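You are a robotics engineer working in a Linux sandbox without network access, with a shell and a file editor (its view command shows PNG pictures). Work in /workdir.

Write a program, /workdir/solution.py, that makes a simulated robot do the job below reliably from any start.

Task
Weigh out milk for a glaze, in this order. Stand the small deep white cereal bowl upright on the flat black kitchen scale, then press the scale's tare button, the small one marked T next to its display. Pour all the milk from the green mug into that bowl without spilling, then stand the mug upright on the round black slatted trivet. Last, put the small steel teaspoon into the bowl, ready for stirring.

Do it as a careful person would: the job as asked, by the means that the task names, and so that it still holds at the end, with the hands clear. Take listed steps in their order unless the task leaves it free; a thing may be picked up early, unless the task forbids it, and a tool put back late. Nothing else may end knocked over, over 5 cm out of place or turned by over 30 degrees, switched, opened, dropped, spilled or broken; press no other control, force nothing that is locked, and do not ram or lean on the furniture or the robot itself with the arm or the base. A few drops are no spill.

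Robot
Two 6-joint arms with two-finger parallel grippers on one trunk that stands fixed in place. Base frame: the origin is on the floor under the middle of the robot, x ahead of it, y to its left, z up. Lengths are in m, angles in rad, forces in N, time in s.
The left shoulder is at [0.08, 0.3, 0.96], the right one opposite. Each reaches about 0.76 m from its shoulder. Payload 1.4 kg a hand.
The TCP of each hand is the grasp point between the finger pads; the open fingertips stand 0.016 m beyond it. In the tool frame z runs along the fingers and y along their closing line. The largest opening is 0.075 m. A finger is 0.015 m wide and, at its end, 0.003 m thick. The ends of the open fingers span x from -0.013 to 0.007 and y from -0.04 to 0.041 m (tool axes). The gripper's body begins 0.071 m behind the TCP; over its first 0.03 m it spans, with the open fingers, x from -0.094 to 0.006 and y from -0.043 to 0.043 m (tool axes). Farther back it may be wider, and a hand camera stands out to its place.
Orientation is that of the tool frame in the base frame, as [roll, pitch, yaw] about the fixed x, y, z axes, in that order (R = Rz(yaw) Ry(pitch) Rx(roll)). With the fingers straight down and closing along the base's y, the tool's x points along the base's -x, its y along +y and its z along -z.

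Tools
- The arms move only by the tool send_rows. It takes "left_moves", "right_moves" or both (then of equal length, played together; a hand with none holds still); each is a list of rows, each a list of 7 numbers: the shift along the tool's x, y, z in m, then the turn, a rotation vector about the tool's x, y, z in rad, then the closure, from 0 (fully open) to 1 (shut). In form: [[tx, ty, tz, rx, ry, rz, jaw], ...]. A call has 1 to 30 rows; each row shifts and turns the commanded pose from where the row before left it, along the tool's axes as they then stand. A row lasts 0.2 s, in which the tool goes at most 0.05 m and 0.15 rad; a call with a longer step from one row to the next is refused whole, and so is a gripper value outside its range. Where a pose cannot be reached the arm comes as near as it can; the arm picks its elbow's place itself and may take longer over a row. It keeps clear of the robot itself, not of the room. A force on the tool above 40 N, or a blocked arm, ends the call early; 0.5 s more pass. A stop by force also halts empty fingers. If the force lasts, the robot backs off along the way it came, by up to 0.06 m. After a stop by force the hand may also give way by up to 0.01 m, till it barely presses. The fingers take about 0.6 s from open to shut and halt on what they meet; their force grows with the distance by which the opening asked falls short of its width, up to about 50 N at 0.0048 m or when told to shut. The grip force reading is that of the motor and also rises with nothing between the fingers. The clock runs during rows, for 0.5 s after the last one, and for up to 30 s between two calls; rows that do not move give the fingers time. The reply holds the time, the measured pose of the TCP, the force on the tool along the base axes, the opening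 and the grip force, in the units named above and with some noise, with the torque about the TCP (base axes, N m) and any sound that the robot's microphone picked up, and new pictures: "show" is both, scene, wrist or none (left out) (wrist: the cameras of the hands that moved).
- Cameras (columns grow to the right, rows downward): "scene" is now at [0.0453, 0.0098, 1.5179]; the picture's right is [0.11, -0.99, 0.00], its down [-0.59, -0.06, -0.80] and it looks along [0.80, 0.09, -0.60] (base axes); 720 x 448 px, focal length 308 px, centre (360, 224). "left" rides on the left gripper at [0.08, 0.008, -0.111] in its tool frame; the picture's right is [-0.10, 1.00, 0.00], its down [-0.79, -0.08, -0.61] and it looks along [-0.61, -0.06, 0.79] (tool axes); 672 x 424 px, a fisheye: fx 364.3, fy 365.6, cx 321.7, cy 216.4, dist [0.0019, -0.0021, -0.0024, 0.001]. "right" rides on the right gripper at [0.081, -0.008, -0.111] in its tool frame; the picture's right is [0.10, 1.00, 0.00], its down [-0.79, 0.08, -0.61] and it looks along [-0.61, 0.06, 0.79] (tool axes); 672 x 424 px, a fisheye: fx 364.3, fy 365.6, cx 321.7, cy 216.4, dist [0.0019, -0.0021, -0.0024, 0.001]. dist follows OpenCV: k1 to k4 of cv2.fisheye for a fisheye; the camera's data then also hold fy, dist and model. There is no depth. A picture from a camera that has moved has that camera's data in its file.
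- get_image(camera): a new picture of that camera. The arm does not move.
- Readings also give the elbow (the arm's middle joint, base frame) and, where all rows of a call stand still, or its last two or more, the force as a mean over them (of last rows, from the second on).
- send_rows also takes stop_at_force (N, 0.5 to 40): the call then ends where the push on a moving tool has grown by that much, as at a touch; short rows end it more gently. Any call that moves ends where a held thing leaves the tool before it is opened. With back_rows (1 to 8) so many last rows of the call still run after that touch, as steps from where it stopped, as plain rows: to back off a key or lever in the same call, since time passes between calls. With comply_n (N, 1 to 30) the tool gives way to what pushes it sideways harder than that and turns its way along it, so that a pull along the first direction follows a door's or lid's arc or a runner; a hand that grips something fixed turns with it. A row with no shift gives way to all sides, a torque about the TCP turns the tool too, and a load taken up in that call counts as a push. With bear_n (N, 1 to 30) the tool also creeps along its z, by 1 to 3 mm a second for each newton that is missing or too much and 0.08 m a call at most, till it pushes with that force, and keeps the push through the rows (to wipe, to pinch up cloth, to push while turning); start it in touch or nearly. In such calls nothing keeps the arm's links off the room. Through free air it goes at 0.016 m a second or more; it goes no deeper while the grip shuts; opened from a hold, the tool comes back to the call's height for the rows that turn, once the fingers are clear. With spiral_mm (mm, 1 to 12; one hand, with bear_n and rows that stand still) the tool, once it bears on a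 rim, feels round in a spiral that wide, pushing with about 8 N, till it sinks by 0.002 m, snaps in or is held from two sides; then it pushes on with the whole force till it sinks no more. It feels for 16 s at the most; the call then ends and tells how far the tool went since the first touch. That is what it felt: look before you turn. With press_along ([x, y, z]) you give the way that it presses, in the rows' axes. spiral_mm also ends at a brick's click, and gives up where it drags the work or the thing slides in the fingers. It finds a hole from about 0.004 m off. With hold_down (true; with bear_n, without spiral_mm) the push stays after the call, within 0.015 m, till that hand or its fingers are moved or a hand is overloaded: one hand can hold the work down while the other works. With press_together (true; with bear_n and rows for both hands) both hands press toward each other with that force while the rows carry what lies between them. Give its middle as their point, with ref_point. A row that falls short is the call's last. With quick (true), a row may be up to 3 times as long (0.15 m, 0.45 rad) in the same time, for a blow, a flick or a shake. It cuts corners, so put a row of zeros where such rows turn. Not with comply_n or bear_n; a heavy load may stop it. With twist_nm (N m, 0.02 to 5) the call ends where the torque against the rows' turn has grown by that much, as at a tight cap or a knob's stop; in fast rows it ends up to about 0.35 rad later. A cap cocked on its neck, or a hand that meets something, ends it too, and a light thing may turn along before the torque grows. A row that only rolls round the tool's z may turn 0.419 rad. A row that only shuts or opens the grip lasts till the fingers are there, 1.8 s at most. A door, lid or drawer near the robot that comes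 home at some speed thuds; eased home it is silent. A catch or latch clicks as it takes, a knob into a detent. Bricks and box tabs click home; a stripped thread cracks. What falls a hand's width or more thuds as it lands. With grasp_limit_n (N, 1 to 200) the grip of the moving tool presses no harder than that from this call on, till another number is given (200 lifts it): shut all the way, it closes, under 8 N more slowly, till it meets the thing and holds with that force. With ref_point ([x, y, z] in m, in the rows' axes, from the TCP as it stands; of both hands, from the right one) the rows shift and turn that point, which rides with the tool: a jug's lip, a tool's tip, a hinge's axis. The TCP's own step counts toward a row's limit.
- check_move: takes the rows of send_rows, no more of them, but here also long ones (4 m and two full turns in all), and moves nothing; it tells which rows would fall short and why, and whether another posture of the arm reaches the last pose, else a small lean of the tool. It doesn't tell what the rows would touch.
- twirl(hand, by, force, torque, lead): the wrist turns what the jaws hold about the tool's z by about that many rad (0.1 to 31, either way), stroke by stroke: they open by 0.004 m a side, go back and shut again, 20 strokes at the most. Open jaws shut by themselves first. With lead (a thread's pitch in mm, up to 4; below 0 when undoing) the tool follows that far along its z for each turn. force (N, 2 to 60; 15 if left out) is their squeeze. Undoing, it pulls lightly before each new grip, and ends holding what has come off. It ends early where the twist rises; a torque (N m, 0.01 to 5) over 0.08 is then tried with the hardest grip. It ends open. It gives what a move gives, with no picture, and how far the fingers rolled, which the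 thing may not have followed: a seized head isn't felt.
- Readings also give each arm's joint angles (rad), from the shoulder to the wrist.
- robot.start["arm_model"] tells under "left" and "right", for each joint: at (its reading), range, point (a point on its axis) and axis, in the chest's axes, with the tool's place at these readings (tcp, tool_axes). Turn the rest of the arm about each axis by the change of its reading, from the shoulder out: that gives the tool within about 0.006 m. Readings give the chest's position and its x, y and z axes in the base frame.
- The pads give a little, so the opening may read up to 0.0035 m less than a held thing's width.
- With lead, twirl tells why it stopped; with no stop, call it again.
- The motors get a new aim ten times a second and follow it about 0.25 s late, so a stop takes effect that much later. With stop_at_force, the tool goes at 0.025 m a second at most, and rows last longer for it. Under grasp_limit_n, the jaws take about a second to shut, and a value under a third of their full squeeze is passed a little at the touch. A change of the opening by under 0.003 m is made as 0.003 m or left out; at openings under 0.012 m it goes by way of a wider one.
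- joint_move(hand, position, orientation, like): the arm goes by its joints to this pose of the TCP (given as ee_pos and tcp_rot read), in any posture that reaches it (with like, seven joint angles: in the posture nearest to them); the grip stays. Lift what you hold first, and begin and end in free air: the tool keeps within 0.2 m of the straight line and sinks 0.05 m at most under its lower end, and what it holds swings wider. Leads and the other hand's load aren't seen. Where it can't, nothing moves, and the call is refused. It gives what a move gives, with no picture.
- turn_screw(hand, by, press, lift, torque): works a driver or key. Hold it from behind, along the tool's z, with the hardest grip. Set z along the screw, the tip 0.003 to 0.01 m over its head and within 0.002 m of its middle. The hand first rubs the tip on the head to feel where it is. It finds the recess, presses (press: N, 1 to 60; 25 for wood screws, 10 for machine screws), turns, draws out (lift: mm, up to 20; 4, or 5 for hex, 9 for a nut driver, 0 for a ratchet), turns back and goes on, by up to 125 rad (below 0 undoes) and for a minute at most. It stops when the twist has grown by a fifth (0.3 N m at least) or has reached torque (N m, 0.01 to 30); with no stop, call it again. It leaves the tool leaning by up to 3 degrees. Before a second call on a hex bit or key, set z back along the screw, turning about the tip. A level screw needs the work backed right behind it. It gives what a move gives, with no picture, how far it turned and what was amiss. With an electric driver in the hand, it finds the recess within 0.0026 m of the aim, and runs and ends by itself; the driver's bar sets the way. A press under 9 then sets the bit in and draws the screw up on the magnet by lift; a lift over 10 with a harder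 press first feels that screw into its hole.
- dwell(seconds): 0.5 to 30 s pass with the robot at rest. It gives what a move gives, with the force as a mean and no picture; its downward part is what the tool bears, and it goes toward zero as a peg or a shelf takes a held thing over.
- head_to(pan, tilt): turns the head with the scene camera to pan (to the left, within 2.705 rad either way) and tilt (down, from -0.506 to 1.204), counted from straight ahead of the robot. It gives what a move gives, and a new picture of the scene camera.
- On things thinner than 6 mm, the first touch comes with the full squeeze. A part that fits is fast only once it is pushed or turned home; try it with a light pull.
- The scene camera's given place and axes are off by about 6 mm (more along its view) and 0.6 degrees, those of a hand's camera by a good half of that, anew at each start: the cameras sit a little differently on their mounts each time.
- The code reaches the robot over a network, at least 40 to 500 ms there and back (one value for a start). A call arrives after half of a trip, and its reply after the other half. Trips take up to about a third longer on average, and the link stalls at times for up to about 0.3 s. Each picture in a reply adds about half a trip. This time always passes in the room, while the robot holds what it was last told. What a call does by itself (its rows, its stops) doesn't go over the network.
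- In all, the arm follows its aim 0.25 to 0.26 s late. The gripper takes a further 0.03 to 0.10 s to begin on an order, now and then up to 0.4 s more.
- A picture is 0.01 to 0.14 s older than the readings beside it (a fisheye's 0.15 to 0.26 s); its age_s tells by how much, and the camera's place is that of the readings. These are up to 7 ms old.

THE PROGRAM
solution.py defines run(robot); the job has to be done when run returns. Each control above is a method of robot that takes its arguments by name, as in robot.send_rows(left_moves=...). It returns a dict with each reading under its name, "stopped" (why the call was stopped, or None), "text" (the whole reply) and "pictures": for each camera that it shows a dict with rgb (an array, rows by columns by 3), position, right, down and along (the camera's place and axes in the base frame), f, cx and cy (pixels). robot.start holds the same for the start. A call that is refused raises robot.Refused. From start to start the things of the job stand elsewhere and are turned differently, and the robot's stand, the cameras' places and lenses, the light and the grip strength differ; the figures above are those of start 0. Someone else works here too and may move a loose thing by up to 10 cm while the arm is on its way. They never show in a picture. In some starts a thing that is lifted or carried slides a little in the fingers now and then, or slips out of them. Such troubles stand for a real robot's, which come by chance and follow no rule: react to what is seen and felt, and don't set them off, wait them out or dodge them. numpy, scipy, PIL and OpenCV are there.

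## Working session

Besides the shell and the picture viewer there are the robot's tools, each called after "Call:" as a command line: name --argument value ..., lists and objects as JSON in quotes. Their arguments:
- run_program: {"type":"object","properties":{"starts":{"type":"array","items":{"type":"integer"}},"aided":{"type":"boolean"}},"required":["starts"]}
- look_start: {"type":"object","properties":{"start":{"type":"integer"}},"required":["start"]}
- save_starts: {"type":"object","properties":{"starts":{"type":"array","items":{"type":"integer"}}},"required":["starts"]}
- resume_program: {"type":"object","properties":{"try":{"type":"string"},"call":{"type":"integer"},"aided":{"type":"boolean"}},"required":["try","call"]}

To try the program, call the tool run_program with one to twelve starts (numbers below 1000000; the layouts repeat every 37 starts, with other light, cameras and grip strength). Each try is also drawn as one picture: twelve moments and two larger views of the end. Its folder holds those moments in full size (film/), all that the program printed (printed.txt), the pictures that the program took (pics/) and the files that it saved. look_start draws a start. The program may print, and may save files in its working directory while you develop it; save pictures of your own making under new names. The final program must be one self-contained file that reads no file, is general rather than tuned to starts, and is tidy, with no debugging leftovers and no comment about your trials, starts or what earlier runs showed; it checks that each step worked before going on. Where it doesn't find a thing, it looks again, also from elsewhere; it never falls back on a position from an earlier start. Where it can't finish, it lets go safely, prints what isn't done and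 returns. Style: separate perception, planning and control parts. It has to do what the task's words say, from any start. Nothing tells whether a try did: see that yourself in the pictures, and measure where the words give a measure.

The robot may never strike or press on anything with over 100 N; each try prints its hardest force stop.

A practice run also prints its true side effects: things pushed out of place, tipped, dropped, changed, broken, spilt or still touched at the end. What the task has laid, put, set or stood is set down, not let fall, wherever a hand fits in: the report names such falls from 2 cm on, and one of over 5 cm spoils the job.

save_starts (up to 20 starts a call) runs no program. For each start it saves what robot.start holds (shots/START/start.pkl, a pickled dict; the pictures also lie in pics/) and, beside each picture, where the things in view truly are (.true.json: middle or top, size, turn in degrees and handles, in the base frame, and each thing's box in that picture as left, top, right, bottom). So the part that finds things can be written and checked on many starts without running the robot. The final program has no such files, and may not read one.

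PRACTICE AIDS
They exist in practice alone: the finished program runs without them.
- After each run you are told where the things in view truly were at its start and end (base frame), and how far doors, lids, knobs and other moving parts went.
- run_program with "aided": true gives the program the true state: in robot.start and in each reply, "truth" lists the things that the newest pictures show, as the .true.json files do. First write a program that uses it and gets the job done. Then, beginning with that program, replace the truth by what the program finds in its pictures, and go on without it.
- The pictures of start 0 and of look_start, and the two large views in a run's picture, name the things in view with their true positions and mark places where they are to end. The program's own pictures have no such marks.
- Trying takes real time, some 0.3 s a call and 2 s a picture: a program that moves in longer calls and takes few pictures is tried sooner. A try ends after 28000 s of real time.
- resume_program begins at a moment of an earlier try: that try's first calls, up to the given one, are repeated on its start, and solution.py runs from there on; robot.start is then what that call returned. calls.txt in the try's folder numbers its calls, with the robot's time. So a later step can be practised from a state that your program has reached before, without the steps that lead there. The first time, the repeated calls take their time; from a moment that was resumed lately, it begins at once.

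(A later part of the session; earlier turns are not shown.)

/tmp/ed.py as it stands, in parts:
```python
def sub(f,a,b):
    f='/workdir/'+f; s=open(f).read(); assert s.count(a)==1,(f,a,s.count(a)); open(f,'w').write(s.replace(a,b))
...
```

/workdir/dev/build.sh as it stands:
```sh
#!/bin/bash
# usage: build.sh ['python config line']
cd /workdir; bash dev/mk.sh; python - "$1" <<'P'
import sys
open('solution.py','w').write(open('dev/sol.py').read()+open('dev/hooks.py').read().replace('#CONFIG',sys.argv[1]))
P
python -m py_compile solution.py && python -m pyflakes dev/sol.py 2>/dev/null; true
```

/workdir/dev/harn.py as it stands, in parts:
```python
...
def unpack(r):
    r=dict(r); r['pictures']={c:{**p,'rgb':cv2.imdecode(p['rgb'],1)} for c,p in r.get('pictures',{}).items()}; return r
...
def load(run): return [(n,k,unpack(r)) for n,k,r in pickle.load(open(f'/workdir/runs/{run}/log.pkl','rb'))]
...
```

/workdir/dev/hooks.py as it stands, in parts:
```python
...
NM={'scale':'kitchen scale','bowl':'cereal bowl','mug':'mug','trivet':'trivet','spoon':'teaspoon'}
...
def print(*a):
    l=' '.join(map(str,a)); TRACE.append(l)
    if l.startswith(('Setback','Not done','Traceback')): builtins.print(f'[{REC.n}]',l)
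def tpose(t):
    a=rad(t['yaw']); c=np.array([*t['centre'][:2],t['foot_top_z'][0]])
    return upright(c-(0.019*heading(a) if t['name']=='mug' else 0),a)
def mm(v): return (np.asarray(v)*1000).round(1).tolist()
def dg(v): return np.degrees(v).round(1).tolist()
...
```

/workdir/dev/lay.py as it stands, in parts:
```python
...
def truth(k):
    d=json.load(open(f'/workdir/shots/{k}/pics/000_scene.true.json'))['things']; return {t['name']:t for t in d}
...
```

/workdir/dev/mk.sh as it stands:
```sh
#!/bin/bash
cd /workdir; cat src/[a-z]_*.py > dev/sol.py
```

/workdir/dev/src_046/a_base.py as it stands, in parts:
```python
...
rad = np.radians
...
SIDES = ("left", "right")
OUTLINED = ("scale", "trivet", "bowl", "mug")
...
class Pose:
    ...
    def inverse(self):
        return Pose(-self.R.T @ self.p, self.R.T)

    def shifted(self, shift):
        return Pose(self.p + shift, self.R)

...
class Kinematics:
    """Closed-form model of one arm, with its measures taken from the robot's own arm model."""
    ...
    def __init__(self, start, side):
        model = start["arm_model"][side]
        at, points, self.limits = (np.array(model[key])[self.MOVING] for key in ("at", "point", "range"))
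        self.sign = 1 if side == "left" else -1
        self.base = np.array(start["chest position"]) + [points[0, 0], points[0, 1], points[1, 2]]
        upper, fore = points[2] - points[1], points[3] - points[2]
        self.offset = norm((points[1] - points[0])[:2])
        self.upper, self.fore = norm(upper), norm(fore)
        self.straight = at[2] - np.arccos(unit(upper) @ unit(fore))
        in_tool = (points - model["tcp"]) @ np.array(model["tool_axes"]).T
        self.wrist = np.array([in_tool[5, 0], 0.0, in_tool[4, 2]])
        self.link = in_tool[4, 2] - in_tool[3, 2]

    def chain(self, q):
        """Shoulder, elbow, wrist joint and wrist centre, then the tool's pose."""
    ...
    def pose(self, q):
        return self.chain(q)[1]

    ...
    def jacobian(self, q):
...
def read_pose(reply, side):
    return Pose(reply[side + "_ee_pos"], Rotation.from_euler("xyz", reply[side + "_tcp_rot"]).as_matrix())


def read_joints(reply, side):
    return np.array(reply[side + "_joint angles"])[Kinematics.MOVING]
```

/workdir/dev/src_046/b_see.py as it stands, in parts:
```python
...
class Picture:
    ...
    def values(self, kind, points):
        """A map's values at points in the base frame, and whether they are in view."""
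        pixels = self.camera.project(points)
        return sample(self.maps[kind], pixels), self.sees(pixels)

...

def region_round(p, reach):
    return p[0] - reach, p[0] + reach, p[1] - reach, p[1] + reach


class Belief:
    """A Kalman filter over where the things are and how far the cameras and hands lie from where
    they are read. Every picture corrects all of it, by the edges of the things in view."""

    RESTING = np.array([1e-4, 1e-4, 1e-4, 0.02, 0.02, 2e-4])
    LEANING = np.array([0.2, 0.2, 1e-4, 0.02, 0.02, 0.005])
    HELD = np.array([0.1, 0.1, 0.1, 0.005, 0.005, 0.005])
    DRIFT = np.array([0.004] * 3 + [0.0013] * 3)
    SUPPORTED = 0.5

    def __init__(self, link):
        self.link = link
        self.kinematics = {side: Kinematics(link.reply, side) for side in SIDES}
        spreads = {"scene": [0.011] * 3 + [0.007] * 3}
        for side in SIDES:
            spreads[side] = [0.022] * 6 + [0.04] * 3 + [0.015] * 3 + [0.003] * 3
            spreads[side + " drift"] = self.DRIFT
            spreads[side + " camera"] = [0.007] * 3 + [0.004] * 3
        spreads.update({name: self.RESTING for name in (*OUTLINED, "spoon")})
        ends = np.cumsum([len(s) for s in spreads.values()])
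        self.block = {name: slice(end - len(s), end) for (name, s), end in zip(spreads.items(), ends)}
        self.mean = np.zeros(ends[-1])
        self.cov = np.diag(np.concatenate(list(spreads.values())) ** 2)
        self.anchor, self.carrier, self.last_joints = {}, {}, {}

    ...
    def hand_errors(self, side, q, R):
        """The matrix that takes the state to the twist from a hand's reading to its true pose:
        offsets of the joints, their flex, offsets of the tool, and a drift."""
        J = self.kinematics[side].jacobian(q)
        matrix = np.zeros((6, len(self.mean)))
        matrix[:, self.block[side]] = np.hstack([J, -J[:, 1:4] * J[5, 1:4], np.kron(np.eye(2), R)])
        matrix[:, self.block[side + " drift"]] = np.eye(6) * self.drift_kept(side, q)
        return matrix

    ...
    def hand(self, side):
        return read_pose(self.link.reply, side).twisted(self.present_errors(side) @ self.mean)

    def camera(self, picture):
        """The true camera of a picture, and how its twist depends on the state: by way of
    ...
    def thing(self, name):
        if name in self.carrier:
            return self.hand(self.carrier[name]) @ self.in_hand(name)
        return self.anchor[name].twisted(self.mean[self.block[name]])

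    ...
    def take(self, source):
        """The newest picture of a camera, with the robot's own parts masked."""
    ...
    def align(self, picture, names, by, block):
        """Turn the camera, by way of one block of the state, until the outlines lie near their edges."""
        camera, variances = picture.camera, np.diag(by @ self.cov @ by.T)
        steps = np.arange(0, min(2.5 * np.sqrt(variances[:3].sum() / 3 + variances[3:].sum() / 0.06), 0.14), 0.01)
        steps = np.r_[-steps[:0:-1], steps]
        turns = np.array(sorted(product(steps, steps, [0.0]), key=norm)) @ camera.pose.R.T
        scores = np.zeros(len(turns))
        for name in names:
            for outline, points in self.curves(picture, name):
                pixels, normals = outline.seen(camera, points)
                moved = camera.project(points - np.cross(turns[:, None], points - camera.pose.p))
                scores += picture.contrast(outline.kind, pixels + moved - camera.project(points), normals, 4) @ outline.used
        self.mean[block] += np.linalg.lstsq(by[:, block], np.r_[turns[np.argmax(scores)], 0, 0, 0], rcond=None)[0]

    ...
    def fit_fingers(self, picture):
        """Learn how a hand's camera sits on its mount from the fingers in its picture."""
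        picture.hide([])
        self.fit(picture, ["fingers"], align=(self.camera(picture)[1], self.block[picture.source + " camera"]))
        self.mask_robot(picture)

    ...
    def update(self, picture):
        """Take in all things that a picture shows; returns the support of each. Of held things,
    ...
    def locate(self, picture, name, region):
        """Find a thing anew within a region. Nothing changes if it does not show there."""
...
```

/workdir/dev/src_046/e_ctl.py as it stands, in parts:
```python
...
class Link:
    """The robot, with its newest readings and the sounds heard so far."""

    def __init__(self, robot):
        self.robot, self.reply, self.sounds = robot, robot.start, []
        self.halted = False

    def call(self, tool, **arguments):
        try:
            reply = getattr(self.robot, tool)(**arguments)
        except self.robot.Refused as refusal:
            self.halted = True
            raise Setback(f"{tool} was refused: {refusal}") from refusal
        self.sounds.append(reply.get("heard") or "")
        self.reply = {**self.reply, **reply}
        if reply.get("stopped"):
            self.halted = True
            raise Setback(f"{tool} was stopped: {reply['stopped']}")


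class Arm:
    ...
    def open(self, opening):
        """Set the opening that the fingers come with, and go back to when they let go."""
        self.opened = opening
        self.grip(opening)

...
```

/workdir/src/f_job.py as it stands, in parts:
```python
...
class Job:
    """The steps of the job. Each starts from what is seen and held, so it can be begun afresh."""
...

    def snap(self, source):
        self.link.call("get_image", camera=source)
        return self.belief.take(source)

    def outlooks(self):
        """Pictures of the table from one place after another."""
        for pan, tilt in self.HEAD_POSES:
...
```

```bash
cd /workdir/dev; sed -n 120,175p hooks.py; python - <<'E'
from ed import *
sub('src/a_base.py','''        self.link = in_tool[4, 2] - in_tool[3, 2]
''','''        self.link = in_tool[4, 2] - in_tool[3, 2]
        self.home = at
''')
sub('src/b_see.py','''            spreads[side] = [0.022] * 6 + [0.04] * 3 + [0.015] * 3 + [0.003] * 3
''','''            spreads[side] = np.r_[self.OFFSETS, self.FLEX, self.PLAY, self.TOOL]
''')
sub('src/b_see.py','''    DRIFT = np.array(''','''    OFFSETS = np.array([0.005, 0.008, 0.008, 0.036, 0.02, 0.042])
    FLEX, PLAY = np.array([0.015, 0.015, 0.06]), 0.003
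    TOOL = np.array([0.005] * 3 + [0.003] * 3)
    DRIFT = np.array(''')
sub('src/b_see.py','''        """The matrix that takes the state to the twist from a hand's reading to its true pose:
        offsets of the joints, their flex, offsets of the tool, and a drift."""
        J = self.kinematics[side].jacobian(q)
        matrix = np.zeros((6, len(self.mean)))
        matrix[:, self.block[side]] = np.hstack([J, -J[:, 1:4] * J[5, 1:4], np.kron(np.eye(2), R)])
''','''        """The matrix that takes the state to the twist from a hand's reading to its true pose: offsets of
        the joints, their flex, play in the first one, offsets of the tool, and a drift. At the arm's
        home the wrist's offsets only turn the hand."""
        J = self.kinematics[side].jacobian(q)
        offsets, matrix = J.copy(), np.zeros((6, len(self.mean)))
        offsets[3:, 3:] -= self.home_jacobians[side][3:, 3:]
        matrix[:, self.block[side]] = np.hstack([offsets, -J[:, 1:4] * J[5, 1:4], J[:, :1] * self.link.swung[side],
                                                 np.kron(np.eye(2), R)])
''')
sub('src/b_see.py','''        spreads = {"scene":''','''        self.home_jacobians = {side: arm.jacobian(arm.home) for side, arm in self.kinematics.items()}
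        spreads = {"scene":''')
sub('src/b_see.py','''        steps = np.arange(0, min(2.5 * np.sqrt(variances[:3].sum() / 3 + variances[3:].sum() / 0.06), 0.14), 0.01)
        steps = np.r_[-steps[:0:-1], steps]
        turns = np.array(sorted(product(steps, steps, [0.0]), key=norm)) @ camera.pose.R.T
''','''        pans = both_ways(min(2.5 * np.sqrt(variances[:3].sum() / 3 + variances[3:].sum() / 0.06), 0.17), 0.01)
        rolls = both_ways(1.8 * np.sqrt(variances[:3].sum()), 0.04)
        turns = np.array(sorted(product(pans, pans, rolls), key=norm)) @ camera.pose.R.T
''')
sub('src/b_see.py','''def region_round(''','''def both_ways(reach, step):
    return step * np.arange(-int(reach / step), int(reach / step) + 1)


def region_round(''')
sub('src/e_ctl.py','''    """The robot, with its newest readings and the sounds heard so far."""
''','''    """The robot, with its newest readings, the sounds heard so far, and the way that each arm has last swung."""
''')
sub('src/e_ctl.py','''        self.halted = False

    def call''','''        self.swung, self.halted = dict.fromkeys(SIDES, 0.0), False

    def call''')
sub('src/e_ctl.py','''        self.reply = {**self.reply, **reply}
''','''        before, self.reply = self.reply, {**self.reply, **reply}
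        for side in SIDES:
            swing = read_joints(self.reply, side)[0] - read_joints(before, side)[0]
            self.swung[side] = np.clip(self.swung[side] + swing / 0.005, -1, 1)
''')
sub('src/f_job.py','''    def snap(self, source):
        self.link.call("get_image", camera=source)
''','''    def snap(self, source):
        """Take a picture. Those of the hands come late, so the arm first has to be at rest for a while."""
        if source in SIDES:
            self.link.call("dwell", seconds=0.6)
        self.link.call("get_image", camera=source)
''')
E
bash mk.sh; cat > t_first.py <<'E'
from harn import *
import sys,glob,os,time
rng=np.random.default_rng(int(sys.argv[1])); big=float(sys.argv[2])
class Play:
    Refused=ValueError
    def __init__(s,L,ds): s.L=L; s.ds=ds; s.K={a:Kinematics(L[0][2],a) for a in SIDES}; s.start=s.bend(unpack(L[0][2]))
    def bend(s,r):
        r=dict(r)
        for a in SIDES:
            if a+'_ee_pos' in r:
                K=s.K[a]; q=read_joints(r,a); old=read_pose(r,a); d=s.ds[a]; new=K.pose(q-d)@K.pose(q).inverse()@old
                new=new.shifted(K.jacobian(K.home)[3:]@d); s.__dict__[a]=new@old.inverse()
                qq=np.array(r[a+'_joint angles']); qq[K.MOVING]-=d; r[a+'_joint angles']=qq; r[a+'_ee_pos']=new.p; r[a+'_tcp_rot']=Rotation.from_matrix(new.R).as_euler('xyz')
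            if a in r.get('pictures',{}):
                p=r['pictures'][a]=dict(r['pictures'][a]); T=s.__dict__[a]; p['position']=T@p['position']
                for k in('right','down','along'): p[k]=T.R@p[k]
        return r
bad=0;tot=0
for d in sorted(sum((glob.glob(f'/workdir/runs/{p}*') for p in sys.argv[3:]),[])):
    L=pickle.load(open(d+'/log.pkl','rb'))
    ds={a:np.r_[0,0,0,rng.choice([-1,1],3)*rad([6,3,7])*big] for a in SIDES}
    if big:
        st=pickle.load(open(sorted(glob.glob(d+'/ck_*'))[-1],'rb'))['mean']; n=18 if len(st)==6+2*27+30 else 19
        blk={'left':6,'right':6+(len(st)-36)//2}
        for a in SIDES: ds[a][3:]-=st[blk[a]+3:blk[a]+6]
    P=Play(L,ds); link=Link(P); B=Belief(link); o=[]; cnt=dict.fromkeys(SIDES,0); truth={}
    for i,(n,k,r) in enumerate(L[1:],1):
        if n=='refused': continue
        truth.update({t['name']:t for t in r.get('truth') or []})
        rr=P.bend(unpack(r)) if n in('get_image','head_to') else P.bend({**r,'pictures':{}}); rr['stopped']=None
        P.x=lambda:rr; link.call('x')
        if n=='head_to':
            pic=B.take('scene'); s=B.update(pic)
            for nm in OUTLINED:
                if (s.get(nm) or 0)<.5: B.locate(pic,nm,Job.WORKPLACE)
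        if n=='get_image' and k['camera'] in SIDES and cnt[k['camera']]<2:
            a=k['camera']; cnt[a]+=1; pic=B.take(a); t0=time.time(); B.fit_fingers(pic); s=B.update(pic); best=max([v or 0 for v in s.values()],default=0)
            tot+=1; bad+=best<.7
            nm='scale' if a=='left' else 'mug'
            o.append(f'{a[0]}{i}:{best:.2f} {mm((B.thing(nm).p-tpose(truth[NM[nm]]).p)[:2])}'+(' BAD' if best<.7 else '')+(' %.1fs'%(time.time()-t0) if cnt[a]==1 else ''))
        if cnt['right']==2: break
    print(os.path.basename(d),*o,dg(B.mean[B.block['left']][3:6]),dg(B.mean[B.block['right']][3:6]),flush=True)
print(bad,tot)
E
export OMP_NUM_THREADS=1; (python t_first.py 0 0 045 046 > /tmp/a.txt & python t_first.py 0 1 045 046 > /tmp/b.txt; wait); cat /tmp/a.txt /tmp/b.txt
```

```text
    if norm(e[3:])>.008: say('lag',self.side,mm(e[3:]),dg(read_joints(self.link.reply,self.side)-self.aim),'lead',dg(self.lead+self.bias))
Arm.follow=follow
_grip=Arm.grip
def grip(self,o,force=200):
    _grip(self,o,force)
    if o<.07 and abs(self.opening-o)>.002: say('grip',mm(o),'->',mm(self.opening))
Arm.grip=grip
STEPS=['begin','stand_bowl','press_tare','pour_milk','stand_mug','lay_spoon']
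def checkpoint(self,n):
    B=self.belief
    st=dict(mean=B.mean,cov=B.cov,anchor={k:(v.p,v.R) for k,v in B.anchor.items()},carrier=B.carrier,last=B.last_joints,reply={k:v for k,v in self.link.reply.items() if k!='pictures'},
        job={k:v for k,v in self.__dict__.items() if isinstance(v,(int,float,bool,str))},taken={k:(v.p,v.R) for k,v in self.taken_from.items()},
        arms=[{k:((v.p,v.R) if isinstance(v,Pose) else v) for k,v in a.__dict__.items() if k not in('link','belief','plan','kinematics')} for a in self.arms])
    pickle.dump(st,open(f'ck_{REC.n:03d}_{n}.pkl','wb')); say('=====',n); self.step_name=n
for n in STEPS:
    def mk(n):
        f=getattr(Job,n)
        def g(self):
            checkpoint(self,n); return f(self)
        setattr(Job,n,g)
    mk(n)
_take_mug=Job.take_mug
def take_mug(self):
    _take_mug(self); checkpoint(self,self.step_name)
Job.take_mug=take_mug
_Pour=Pour.__init__
def pinit(self,*a):
    t0=time.process_time(); _Pour(self,*a); say('Pour margin',mm(self.margin),'short',self.short,'lip',dg(self.lip),'ways',dg(self.ways),'(%.1fs)'%(time.process_time()-t0))
Pour.__init__=pinit
RESUME=None; UNTIL=None
#CONFIG
class Until(Exception): pass
def run(robot):
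    global REC
    t0=time.process_time()
    if RESUME:
        st=pickle.load(open(RESUME,'rb')); nm=os.path.basename(RESUME)[:-4].split('_',2); REC=Rec(robot,int(nm[1])); REC.start={**st['reply'],**robot.start}
        job=Job(REC); B=job.belief; B.mean,B.cov,B.carrier,B.last_joints=st['mean'],st['cov'],st['carrier'],st['last']; B.anchor={k:Pose(*v) for k,v in st['anchor'].items()}
        job.__dict__.update(st['job']); job.taken_from={k:Pose(*v) for k,v in st['taken'].items()}
        for a,d in zip(job.arms,st['arms']): a.__dict__.update({k:(Pose(*v) if k=='command' else v) for k,v in d.items()})
        for n in STEPS[:STEPS.index(nm[2])]: setattr(job,n,lambda:None)
    else:
        REC=Rec(robot); job=Job(REC)
    if UNTIL:
        for n in STEPS[STEPS.index(UNTIL)+1:]: setattr(job,n,lambda:None)
    try: job.do()
    except Exception: print(traceback.format_exc())
    finally: REC.save()
    say('cpu %.0f'%(time.process_time()-t0)); open('trace.txt','w').write('\n'.join(TRACE)+'\n'); builtins.print(TRACE[-1])
045_start47 l7:1.00 [-0.4  6.2] 0.4s l9:1.00 [-2.1  8.9] r56:1.00 [-1.6  7.9] 0.3s r59:1.00 [-1.2  4.7] [ 2.6  0.2 -0.6] [0.5 0.6 1.3]
045_start48 l7:1.00 [-0.7 -0.6] 0.2s l10:1.00 [ 1.2 -4.1] r88:1.00 [ 1.4 -0.4] 0.3s r91:0.89 [ 1.8 -1.4] [-0.4 -1.5 -1.9] [-0.6  1.5  0.9]
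045_start49 l7:0.99 [ 0.1 -1. ] 0.3s l10:0.14 [-0.1 -0.7] BAD r70:1.00 [0.9 2.1] 0.3s r73:0.89 [ 2.2 -0.2] [ 3.7  0.  -1.7] [ 0.2  0.8 -0.6]
045_start50 l7:1.00 [-0.3  1.5] 0.3s l9:1.00 [-1.2 -0.8] r55:1.00 [-0.8  1.5] 0.4s r58:0.89 [0.1 0.6] [-1.7 -0.6  1.4] [0.8 0.3 3.6]
045_start52 l7:1.00 [ 8.9 -5.1] 0.4s l9:1.00 [ 6.8 -5.9] r53:1.00 [ 6.  -3.3] 0.3s r56:0.84 [ 6.6 -3.3] [-1.7  0.9 -1.5] [ 0.9  1.6 -2.4]
045_start53 l7:1.00 [ 2.6 -2.2] 0.3s l10:1.00 [ 0.3 -8.2] r74:1.00 [ 0.7 -3.4] 0.3s r77:0.86 [ 1.2 -2.6] [-3.1 -1.   0.2] [ 3.9  1.7 -0.1]
045_start54 l7:1.00 [0.1 3.7] 0.4s l10:0.35 [0.1 3.7] BAD r71:1.00 [1.1 4. ] 0.4s r74:1.00 [1.9 2.5] [ 1.2 -0.6  0.9] [1.9 0.1 1.7]
045_start55 l7:1.00 [ 0.5 -6.2] 0.3s l10:1.00 [-2.1 -7.3] r53:1.00 [-1.9 -2. ] 0.3s r56:0.82 [-1.2 -2.4] [-1.3 -1.   1. ] [ 0.1 -0.7  4.1]
046_start57 l7:1.00 [-2.3  0.3] 0.4s l10:0.75 [-10.9  -8.7] r55:1.00 [-9.  -1.6] 0.3s r58:1.00 [-8.4 -1.6] [ 3.6  0.1 -0.8] [-0.9 -0.8 -0.7]
046_start58 l7:1.00 [ 3.8 -0.9] 0.3s l9:1.00 [3.5 1.2] r56:1.00 [3.6 2.5] 0.4s r59:0.95 [4.  1.2] [-0.1  1.3  2. ] [ 0.4  2.2 -0.5]
046_start59 l7:1.00 [-4.8 -2.1] 0.3s l9:1.00 [-6.8 -0.4] r54:1.00 [-4.  2.] 0.2s r57:0.75 [-3.1  0.6] [ 1.5 -1.4  4.2] [1.6 0.1 1.6]
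046_start60 l7:1.00 [-0.2 -2.1] 0.2s l10:1.00 [-1.2 -2.7] r54:1.00 [0. 1.] 0.3s r57:0.88 [1.8 0.5] [ 0.3 -1.1  2.5] [ 0.7  0.7 -4. ]
046_start61 l7:1.00 [ 2.5 -4.8] 0.3s l10:1.00 [ -1.7 -12.4] r74:0.97 [-1.9 -6.7] 0.4s r77:0.79 [-1.3 -4.6] [-0.4 -1.1  4.8] [ 0.8 -0.4 -0.9]
046_start62 l7:1.00 [ 3.8 -4.4] 0.3s l10:1.00 [ 1.4 -2.5] r71:1.00 [1.4 1.4] 0.4s r74:0.83 [2.3 0.6] [5.9 0.3 4.4] [-2.1  0.4  4.7]
046_start63 l7:1.00 [ 4.9 -7.6] 0.4s l9:1.00 [ 3.4 -4. ] r60:1.00 [ 1.7 -2.3] 0.2s r63:0.79 [ 2.1 -3. ] [ 0.2  0.9 -2.2] [-0.4  0.8  0.2]
046_start64 l7:1.00 [ 3.1 -2.6] 0.2s l10:0.97 [ 2.1 -2.9] r72:1.00 [-1.1  1.1] 0.2s r75:0.81 [-0.6  0.6] [-0.   1.2 -6. ] [ 0.7 -1.1  2.2]
046_start65 l7:1.00 [ 5.  -3.9] 0.3s l10:1.00 [ 2.5 -4.8] r59:1.00 [-0.5 -1.7] 0.2s r62:1.00 [ 0.2 -1.3] [-0.9 -0.2 -1.1] [ 2.2  0.7 -1.7]
046_start66 l7:1.00 [-0.  -4.9] 0.2s l10:1.00 [-0.4 -5.1] r60:1.00 [-1.5 -2. ] 0.4s r63:1.00 [-1.3 -2.9] [-0.8 -0.4  1.6] [0.1 0.4 2.6]
2 72
045_start47 l7:0.91 [-13.    6.7] 0.4s l9:1.00 [-11.8  11. ] r56:1.00 [-7.2 11. ] 0.2s r59:1.00 [-5.7  7.5] [6.5 1.5 4.9] [-6.  -2.1 -5.8]
045_start48 l7:1.00 [0.8 1.8] 0.2s l10:1.00 [ 2.3 -2.4] r88:1.00 [1.7 0.6] 0.2s r91:0.89 [ 1.7 -0.8] [-5.3 -2.5 -7. ] [5.5 2.6 6.5]
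045_start49 l7:0.85 [-9.8 -1. ] 0.3s l10:0.22 [-10.2  -0.7] BAD r70:1.00 [-3.5  3.6] 0.3s r73:0.89 [-2.6  1. ] [7.4 0.5 4.3] [4.5 2.8 6.2]
045_start50 l7:1.00 [-2.4  0.9] 0.3s l9:1.00 [-2.8 -0.1] r55:1.00 [-3.1  1.6] 0.4s r58:0.88 [-1.8  0.7] [ 4.8  2.1 -6.7] [ 5.   3.  -5.2]
045_start52 l7:1.00 [ 7.9 -4.5] 0.4s l9:1.00 [ 6.  -6.4] r53:1.00 [ 7.3 -2.5] 0.3s r56:0.84 [ 7.8 -2.6] [-5.6  1.6  5.6] [-5.3  2.7  5.9]
045_start53 l7:1.00 [ 0.1 -2.1] 0.3s l10:1.00 [-3.4 -7. ] r74:0.85 [-0.9 -1.8] 0.5s r77:0.85 [-0.4 -1. ] [ 4.4 -2.1 -6.1] [ 5.7 -2.9  6.6]
045_start54 l7:1.00 [1.8 7.4] 0.4s l10:0.11 [1.9 7. ] BAD r71:1.00 [4.  5.6] 0.5s r74:1.00 [4.6 4.1] [-4.9 -2.  -6.2] [-5.3 -1.9 -5.8]
045_start55 l7:1.00 [ 3.  -5.7] 0.3s l10:1.00 [ 0.3 -7.4] r53:0.79 [-1.1 -0.4] 0.6s r56:0.79 [-1.1 -0.6] [-6.8 -2.2 -6.1] [5.4 1.8 6.9]
046_start57 l7:0.75 [-7.5 -3.9] 0.5s l10:0.47 [-7.5 -3.9] BAD r55:1.00 [-4.3  2. ] 0.3s r58:1.00 [-4.   1.1] [-1.9  0.8  6. ] [-5.3 -2.8  6.8]
046_start58 l7:1.00 [ 2.8 -3. ] 0.4s l9:1.00 [2.4 0.8] r56:1.00 [3. 3.] 0.5s r59:0.95 [3.  1.3] [ 5.8  1.9 -6.7] [5.5 2.9 6.4]
046_start59 l7:0.83 [-12.3  -4.5] 0.4s l9:1.00 [-12.6  -3.1] r54:1.00 [-5.1  1.3] 0.2s r57:0.76 [-2.5 -0.1] [5.6 3.3 7.7] [-5.6  3.4 -5.8]
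046_start60 l7:1.00 [-1.5 -6.1] 0.2s l10:1.00 [-3.2 -5.7] r54:1.00 [-2.8 -0.9] 0.3s r57:0.88 [-0.9 -0.5] [5.8 2.3 6.9] [ 3.7 -2.5 -7.4]
046_start61 l7:0.76 [ 0.9 -3.9] 0.3s l10:1.00 [ -3.3 -11.1] r74:0.96 [-2.4 -5.7] 0.5s r77:0.79 [-2.2 -4.3] [-4.5 -3.2  8.3] [ 5.6 -3.1  6.5]
046_start62 l7:0.96 [-4.3 -2.7] 0.4s l10:1.00 [-5.9 -1.2] r71:1.00 [-3.9  3.1] 0.4s r74:0.82 [-2.5  1.8] [ 7.8 -3.3  7.1] [ 4.  -2.1 -4. ]
046_start63 l7:1.00 [  4.5 -10.9] 0.4s l9:1.00 [ 2.4 -7. ] r60:1.00 [ 2.3 -4. ] 0.4s r63:0.81 [ 3.2 -3.9] [5.1 1.9 5. ] [-4.5  3.  -6.5]
046_start64 l7:1.00 [3.9 0.4] 0.2s l10:0.97 [ 3.2 -1.2] r72:1.00 [1.3 2.6] 0.3s r75:0.72 [1.5 2. ] [-5.1  2.6 -9.1] [-4.6  2.2  7.5]
046_start65 l7:1.00 [ 8.6 -0.4] 0.3s l10:1.00 [ 5.4 -2.6] r59:1.00 [ 1.6 -0.8] 0.2s r62:1.00 [ 1.8 -0.6] [-5.6 -2.6 -7.1] [ 6.1 -2.5  6.2]
046_start66 l7:1.00 [-1.7 -0.7] 0.2s l10:1.00 [-1.1 -1.3] r60:1.00 [-4.3 -0. ] 0.4s r63:0.97 [-3.7 -1.1] [-5.2 -3.9  6.7] [ 4.6 -2.3 -5.2]
3 72
```

```bash
cd /workdir/dev; ./build.sh "Job.TRIES=5"
```

```text
(no output)
```

Call:
run_program --starts '[62,49,68,70,71,72,74,44]' --aided true

```text
start 62: the program ran to its end; ended at 145 s after 87 calls; force stops 4, the hardest at 40 N; side effects: none; picture: runs/048_start62/film.png
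truly, at the start (base frame, m): cereal bowl middle [0.701, 0.333, 0.914], turned -175.0 degrees; kitchen scale middle [0.68, 0.112, 0.889], turned -90.0 degrees; kitchen scale tare button middle [0.594, 0.057, 0.899], slid to -0.0 (shut 0.0, open 0.002); mug middle [0.581, -0.049, 0.927], turned 99.0 degrees; trivet middle [0.633, -0.225, 0.889], turned 88.0 degrees; teaspoon middle [0.529, 0.155, 0.887], turned -82.0 degrees; cutlery drawer middle [0.731, 0.149, 0.725], slid to 0.0 (shut 0.0, open 0.4)
truly, at the end (base frame, m): cereal bowl middle [0.727, 0.415, 0.914], turned -174.0 degrees; kitchen scale middle [0.68, 0.112, 0.889], turned -90.0 degrees; kitchen scale tare button middle [0.594, 0.057, 0.899], slid to -0.0 (shut 0.0, open 0.002); mug middle [0.581, -0.049, 0.927], turned 99.0 degrees; trivet middle [0.633, -0.225, 0.889], turned 88.0 degrees; teaspoon middle [0.529, 0.155, 0.887], turned -82.0 degrees
truly, parts that move: kitchen scale tare button slides from 0 (shut) to 2 (open) mm: -0 at the start, -0 to -0 on the way, -0 at the end; cutlery drawer slides from 0 (shut) to 400 (open) mm: 0 at the start, 0 to 0 on the way, 0 at the end
[12] Setback: the bowl is not where it was.
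[29] Setback: send_rows was stopped: stopped in row 3 (left hand): the force on the tool passed its limit at 40 N (the readings are from after the stop); the commanded pose is now the measured one.
[31] Setback: send_rows was stopped: stopped in row 5 (left hand): the force on the tool passed its limit at 40 N (the readings are from after the stop); the commanded pose is now the measured one.
[53] Setback: dwell was stopped: stopped (left hand): the force on the tool passed its limit at 40 N (the readings are from after the stop); the commanded pose is now the measured one.
[75] Setback: send_rows was stopped: stopped in row 3 (left hand): the force on the tool passed its limit at 40 N (the readings are from after the stop); the commanded pose is now the measured one.
[87] Not done: stand the bowl on the scale; press tare; pour the milk into the bowl; stand the mug on the trivet; put the teaspoon into the bowl.
[ 87   145] cpu 8

start 49: the program ran to its end; ended at 340 s after 193 calls; force stops 0; side effects: none; picture: runs/048_start49/film.png
truly, at the start (base frame, m): cereal bowl middle [0.7, 0.228, 0.914], turned -170.0 degrees; kitchen scale middle [0.68, 0.015, 0.889], turned -90.0 degrees; kitchen scale tare button middle [0.594, -0.04, 0.899], slid to -0.0 (shut 0.0, open 0.002); mug middle [0.667, -0.145, 0.927], turned 14.0 degrees; trivet middle [0.58, -0.313, 0.889], turned -179.0 degrees; teaspoon middle [0.535, 0.197, 0.887], turned -68.0 degrees; cutlery drawer middle [0.731, 0.049, 0.725], slid to 0.0 (shut 0.0, open 0.4)
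truly, at the end (base frame, m): cereal bowl middle [0.686, 0.017, 0.932], turned 166.0 degrees; kitchen scale middle [0.68, 0.015, 0.889], turned -90.0 degrees; kitchen scale tare button middle [0.594, -0.04, 0.899], slid to -0.0 (shut 0.0, open 0.002); mug middle [0.561, -0.313, 0.945], turned -167.0 degrees; trivet middle [0.58, -0.313, 0.889], turned -179.0 degrees; teaspoon middle [0.718, 0.028, 0.947], turned -147.0 degrees
truly, parts that move: kitchen scale tare button slides from 0 (shut) to 2 (open) mm: -0 at the start, -0 to 1.2 on the way, -0 at the end; cutlery drawer slides from 0 (shut) to 400 (open) mm: 0 at the start, 0 to 0 on the way, 0 at the end
[193   340] cpu 16

start 68: the program ran to its end; ended at 340 s after 194 calls; force stops 0; side effects: none; picture: runs/048_start68/film.png
truly, at the start (base frame, m): cereal bowl middle [0.569, 0.383, 0.914], turned 14.0 degrees; kitchen scale middle [0.633, 0.1, 0.889], turned -90.0 degrees; kitchen scale tare button middle [0.547, 0.045, 0.899], slid to -0.0 (shut 0.0, open 0.002); mug middle [0.702, -0.151, 0.927], turned -95.0 degrees; trivet middle [0.553, -0.23, 0.889], turned 0.0 degrees; teaspoon middle [0.493, 0.18, 0.887], turned 90.0 degrees
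truly, at the end (base frame, m): cereal bowl middle [0.641, 0.096, 0.932], turned -18.0 degrees; kitchen scale middle [0.633, 0.1, 0.889], turned -90.0 degrees; kitchen scale tare button middle [0.547, 0.045, 0.899], slid to -0.0 (shut 0.0, open 0.002); mug middle [0.533, -0.225, 0.945], turned 168.0 degrees; trivet middle [0.553, -0.23, 0.889], turned 0.0 degrees; teaspoon middle [0.64, 0.062, 0.946], turned 83.0 degrees
truly, parts that move: kitchen scale tare button slides from 0 (shut) to 2 (open) mm: -0 at the start, -0 to 0.8 on the way, -0 at the end; cutlery drawer slides from 0 (shut) to 400 (open) mm: 0 at the start, 0 to 0 on the way, 0 at the end
[194   340] cpu 13

start 70: the program ran to its end; ended at 434 s after 213 calls; force stops 0; side effects: none; picture: runs/048_start70/film.png
truly, at the start (base frame, m): cereal bowl middle [0.668, 0.395, 0.914], turned 95.0 degrees; kitchen scale middle [0.699, 0.1, 0.889], turned -90.0 degrees; kitchen scale tare button middle [0.613, 0.045, 0.899], slid to -0.0 (shut 0.0, open 0.002); mug middle [0.653, -0.047, 0.927], turned 2.0 degrees; trivet middle [0.659, -0.242, 0.889], turned 84.0 degrees; teaspoon middle [0.559, 0.18, 0.887], turned 90.0 degrees
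truly, at the end (base frame, m): cereal bowl middle [0.694, 0.088, 0.932], turned 54.0 degrees; kitchen scale middle [0.699, 0.1, 0.889], turned -90.0 degrees; kitchen scale tare button middle [0.613, 0.045, 0.899], slid to -0.0 (shut 0.0, open 0.002); mug middle [0.641, -0.246, 0.945], turned -160.0 degrees; trivet middle [0.659, -0.242, 0.889], turned 84.0 degrees; teaspoon middle [0.699, 0.059, 0.945], turned 115.0 degrees
truly, parts that move: kitchen scale tare button slides from 0 (shut) to 2 (open) mm: -0 at the start, -0 to 1.2 on the way, -0 at the end; cutlery drawer slides from 0 (shut) to 400 (open) mm: 0 at the start, 0 to 0 on the way, 0 at the end
[12] Setback: the bowl is not where it was.
[213   433] cpu 17

start 71: the program ran to its end; ended at 647 s after 357 calls; force stops 0; side effects: none; picture: runs/048_start71/film.png
truly, at the start (base frame, m): cereal bowl middle [0.686, 0.4, 0.914], turned -69.0 degrees; kitchen scale middle [0.696, 0.1, 0.889], turned -90.0 degrees; kitchen scale tare button middle [0.61, 0.045, 0.899], slid to -0.0 (shut 0.0, open 0.002); mug middle [0.81, -0.092, 0.927], turned 12.0 degrees; trivet middle [0.61, -0.199, 0.889], turned 93.0 degrees; teaspoon middle [0.556, 0.18, 0.887], turned 90.0 degrees
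truly, at the end (base frame, m): cereal bowl middle [0.702, 0.09, 0.932], turned -102.0 degrees; kitchen scale middle [0.696, 0.1, 0.889], turned -90.0 degrees; kitchen scale tare button middle [0.61, 0.045, 0.899], slid to -0.0 (shut 0.0, open 0.002); mug middle [0.592, -0.205, 0.945], turned -167.0 degrees; trivet middle [0.61, -0.199, 0.889], turned 93.0 degrees; teaspoon middle [0.707, 0.054, 0.947], turned 87.0 degrees
truly, parts that move: kitchen scale tare button slides from 0 (shut) to 2 (open) mm: -0 at the start, -0 to 1.2 on the way, -0 at the end; cutlery drawer slides from 0 (shut) to 400 (open) mm: 0 at the start, 0 to 0 on the way, 0 at the end
[157] Setback: send_rows was stopped: stopped in row 5 (right hand): the held thing left the tool; the commanded pose is now the measured one.
[268] Setback: send_rows was stopped: stopped in row 21 (right hand): the arm was blocked; the commanded pose is now the measured one.
[357   647] cpu 23

start 72: the program ran to its end; ended at 264 s after 166 calls; force stops 0; side effects: none; picture: runs/048_start72/film.png
truly, at the start (base frame, m): cereal bowl middle [0.703, 0.356, 0.914], turned -94.0 degrees; kitchen scale middle [0.699, 0.138, 0.889], turned -107.0 degrees; kitchen scale tare button middle [0.601, 0.111, 0.899], slid to -0.0 (shut 0.0, open 0.002); mug middle [0.652, -0.044, 0.927], turned 180.0 degrees; trivet middle [0.628, -0.216, 0.889], turned -163.0 degrees; teaspoon middle [0.512, 0.268, 0.887], turned -69.0 degrees; cutlery drawer middle [0.731, 0.099, 0.725], slid to 0.0 (shut 0.0, open 0.4)
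truly, at the end (base frame, m): cereal bowl middle [0.688, 0.113, 0.932], turned -125.0 degrees; kitchen scale middle [0.699, 0.138, 0.889], turned -107.0 degrees; kitchen scale tare button middle [0.601, 0.111, 0.899], slid to -0.0 (shut 0.0, open 0.002); mug middle [0.608, -0.222, 0.945], turned -157.0 degrees; trivet middle [0.628, -0.216, 0.889], turned -163.0 degrees; teaspoon middle [0.71, 0.14, 0.946], turned -119.0 degrees
truly, parts that move: kitchen scale tare button slides from 0 (shut) to 2 (open) mm: -0 at the start, -0 to 1.5 on the way, -0 at the end; cutlery drawer slides from 0 (shut) to 400 (open) mm: 0 at the start, 0 to 0 on the way, 0 at the end
[166   264] cpu 13

start 74: the program ran to its end; ended at 314 s after 190 calls; force stops 0; side effects: none; picture: runs/048_start74/film.png
truly, at the start (base frame, m): cereal bowl middle [0.713, 0.344, 0.914], turned -99.0 degrees; kitchen scale middle [0.717, 0.122, 0.889], turned -102.0 degrees; kitchen scale tare button middle [0.622, 0.086, 0.899], slid to -0.0 (shut 0.0, open 0.002); mug middle [0.678, -0.067, 0.927], turned -10.0 degrees; trivet middle [0.639, -0.257, 0.889], turned 43.0 degrees; teaspoon middle [0.551, 0.18, 0.887], turned 90.0 degrees
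truly, at the end (base frame, m): cereal bowl middle [0.709, 0.103, 0.932], turned -128.0 degrees; kitchen scale middle [0.717, 0.122, 0.889], turned -102.0 degrees; kitchen scale tare button middle [0.622, 0.086, 0.899], slid to -0.0 (shut 0.0, open 0.002); mug middle [0.62, -0.262, 0.945], turned -170.0 degrees; trivet middle [0.639, -0.257, 0.889], turned 43.0 degrees; teaspoon middle [0.71, 0.065, 0.947], turned 92.0 degrees
truly, parts that move: kitchen scale tare button slides from 0 (shut) to 2 (open) mm: -0 at the start, -0 to 1.7 on the way, -0 at the end; cutlery drawer slides from 0 (shut) to 400 (open) mm: 0 at the start, 0 to 0 on the way, 0 at the end
[190   314] cpu 16

start 44: the program ran to its end; ended at 420 s after 197 calls; force stops 0; side effects: teaspoon was dropped, not set down; teaspoon was let fall 11 cm into its place; picture: runs/048_start44/film.png
truly, at the start (base frame, m): cereal bowl middle [0.685, 0.355, 0.914], turned 6.0 degrees; kitchen scale middle [0.68, 0.135, 0.889], turned -90.0 degrees; kitchen scale tare button middle [0.594, 0.08, 0.899], slid to -0.0 (shut 0.0, open 0.002); mug middle [0.641, -0.026, 0.927], turned -158.0 degrees; trivet middle [0.714, -0.228, 0.889], turned -180.0 degrees; teaspoon middle [0.523, 0.307, 0.887], turned -115.0 degrees
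truly, at the end (base frame, m): cereal bowl middle [0.666, 0.116, 0.932], turned -20.0 degrees; kitchen scale middle [0.68, 0.135, 0.889], turned -90.0 degrees; kitchen scale tare button middle [0.594, 0.08, 0.899], slid to -0.0 (shut 0.0, open 0.002); mug middle [0.693, -0.231, 0.945], turned -162.0 degrees; trivet middle [0.714, -0.228, 0.889], turned -180.0 degrees; teaspoon middle [0.611, 0.307, 0.887], turned -153.0 degrees
truly, parts that move: kitchen scale tare button slides from 0 (shut) to 2 (open) mm: -0 at the start, -0 to 1.5 on the way, -0 at the end; cutlery drawer slides from 0 (shut) to 400 (open) mm: 0 at the start, 0 to 0 on the way, 0 at the end
[145] Setback: send_rows was stopped: stopped in row 11 (left hand): the held thing left the tool; the commanded pose is now the measured one.
[165] Setback: there is no way to take the spoon.
[175] Setback: there is no way to take the spoon.
[185] Setback: there is no way to take the spoon.
[195] Setback: there is no way to take the spoon.
[197] Not done: put the teaspoon into the bowl.
[197   419] cpu 16
```

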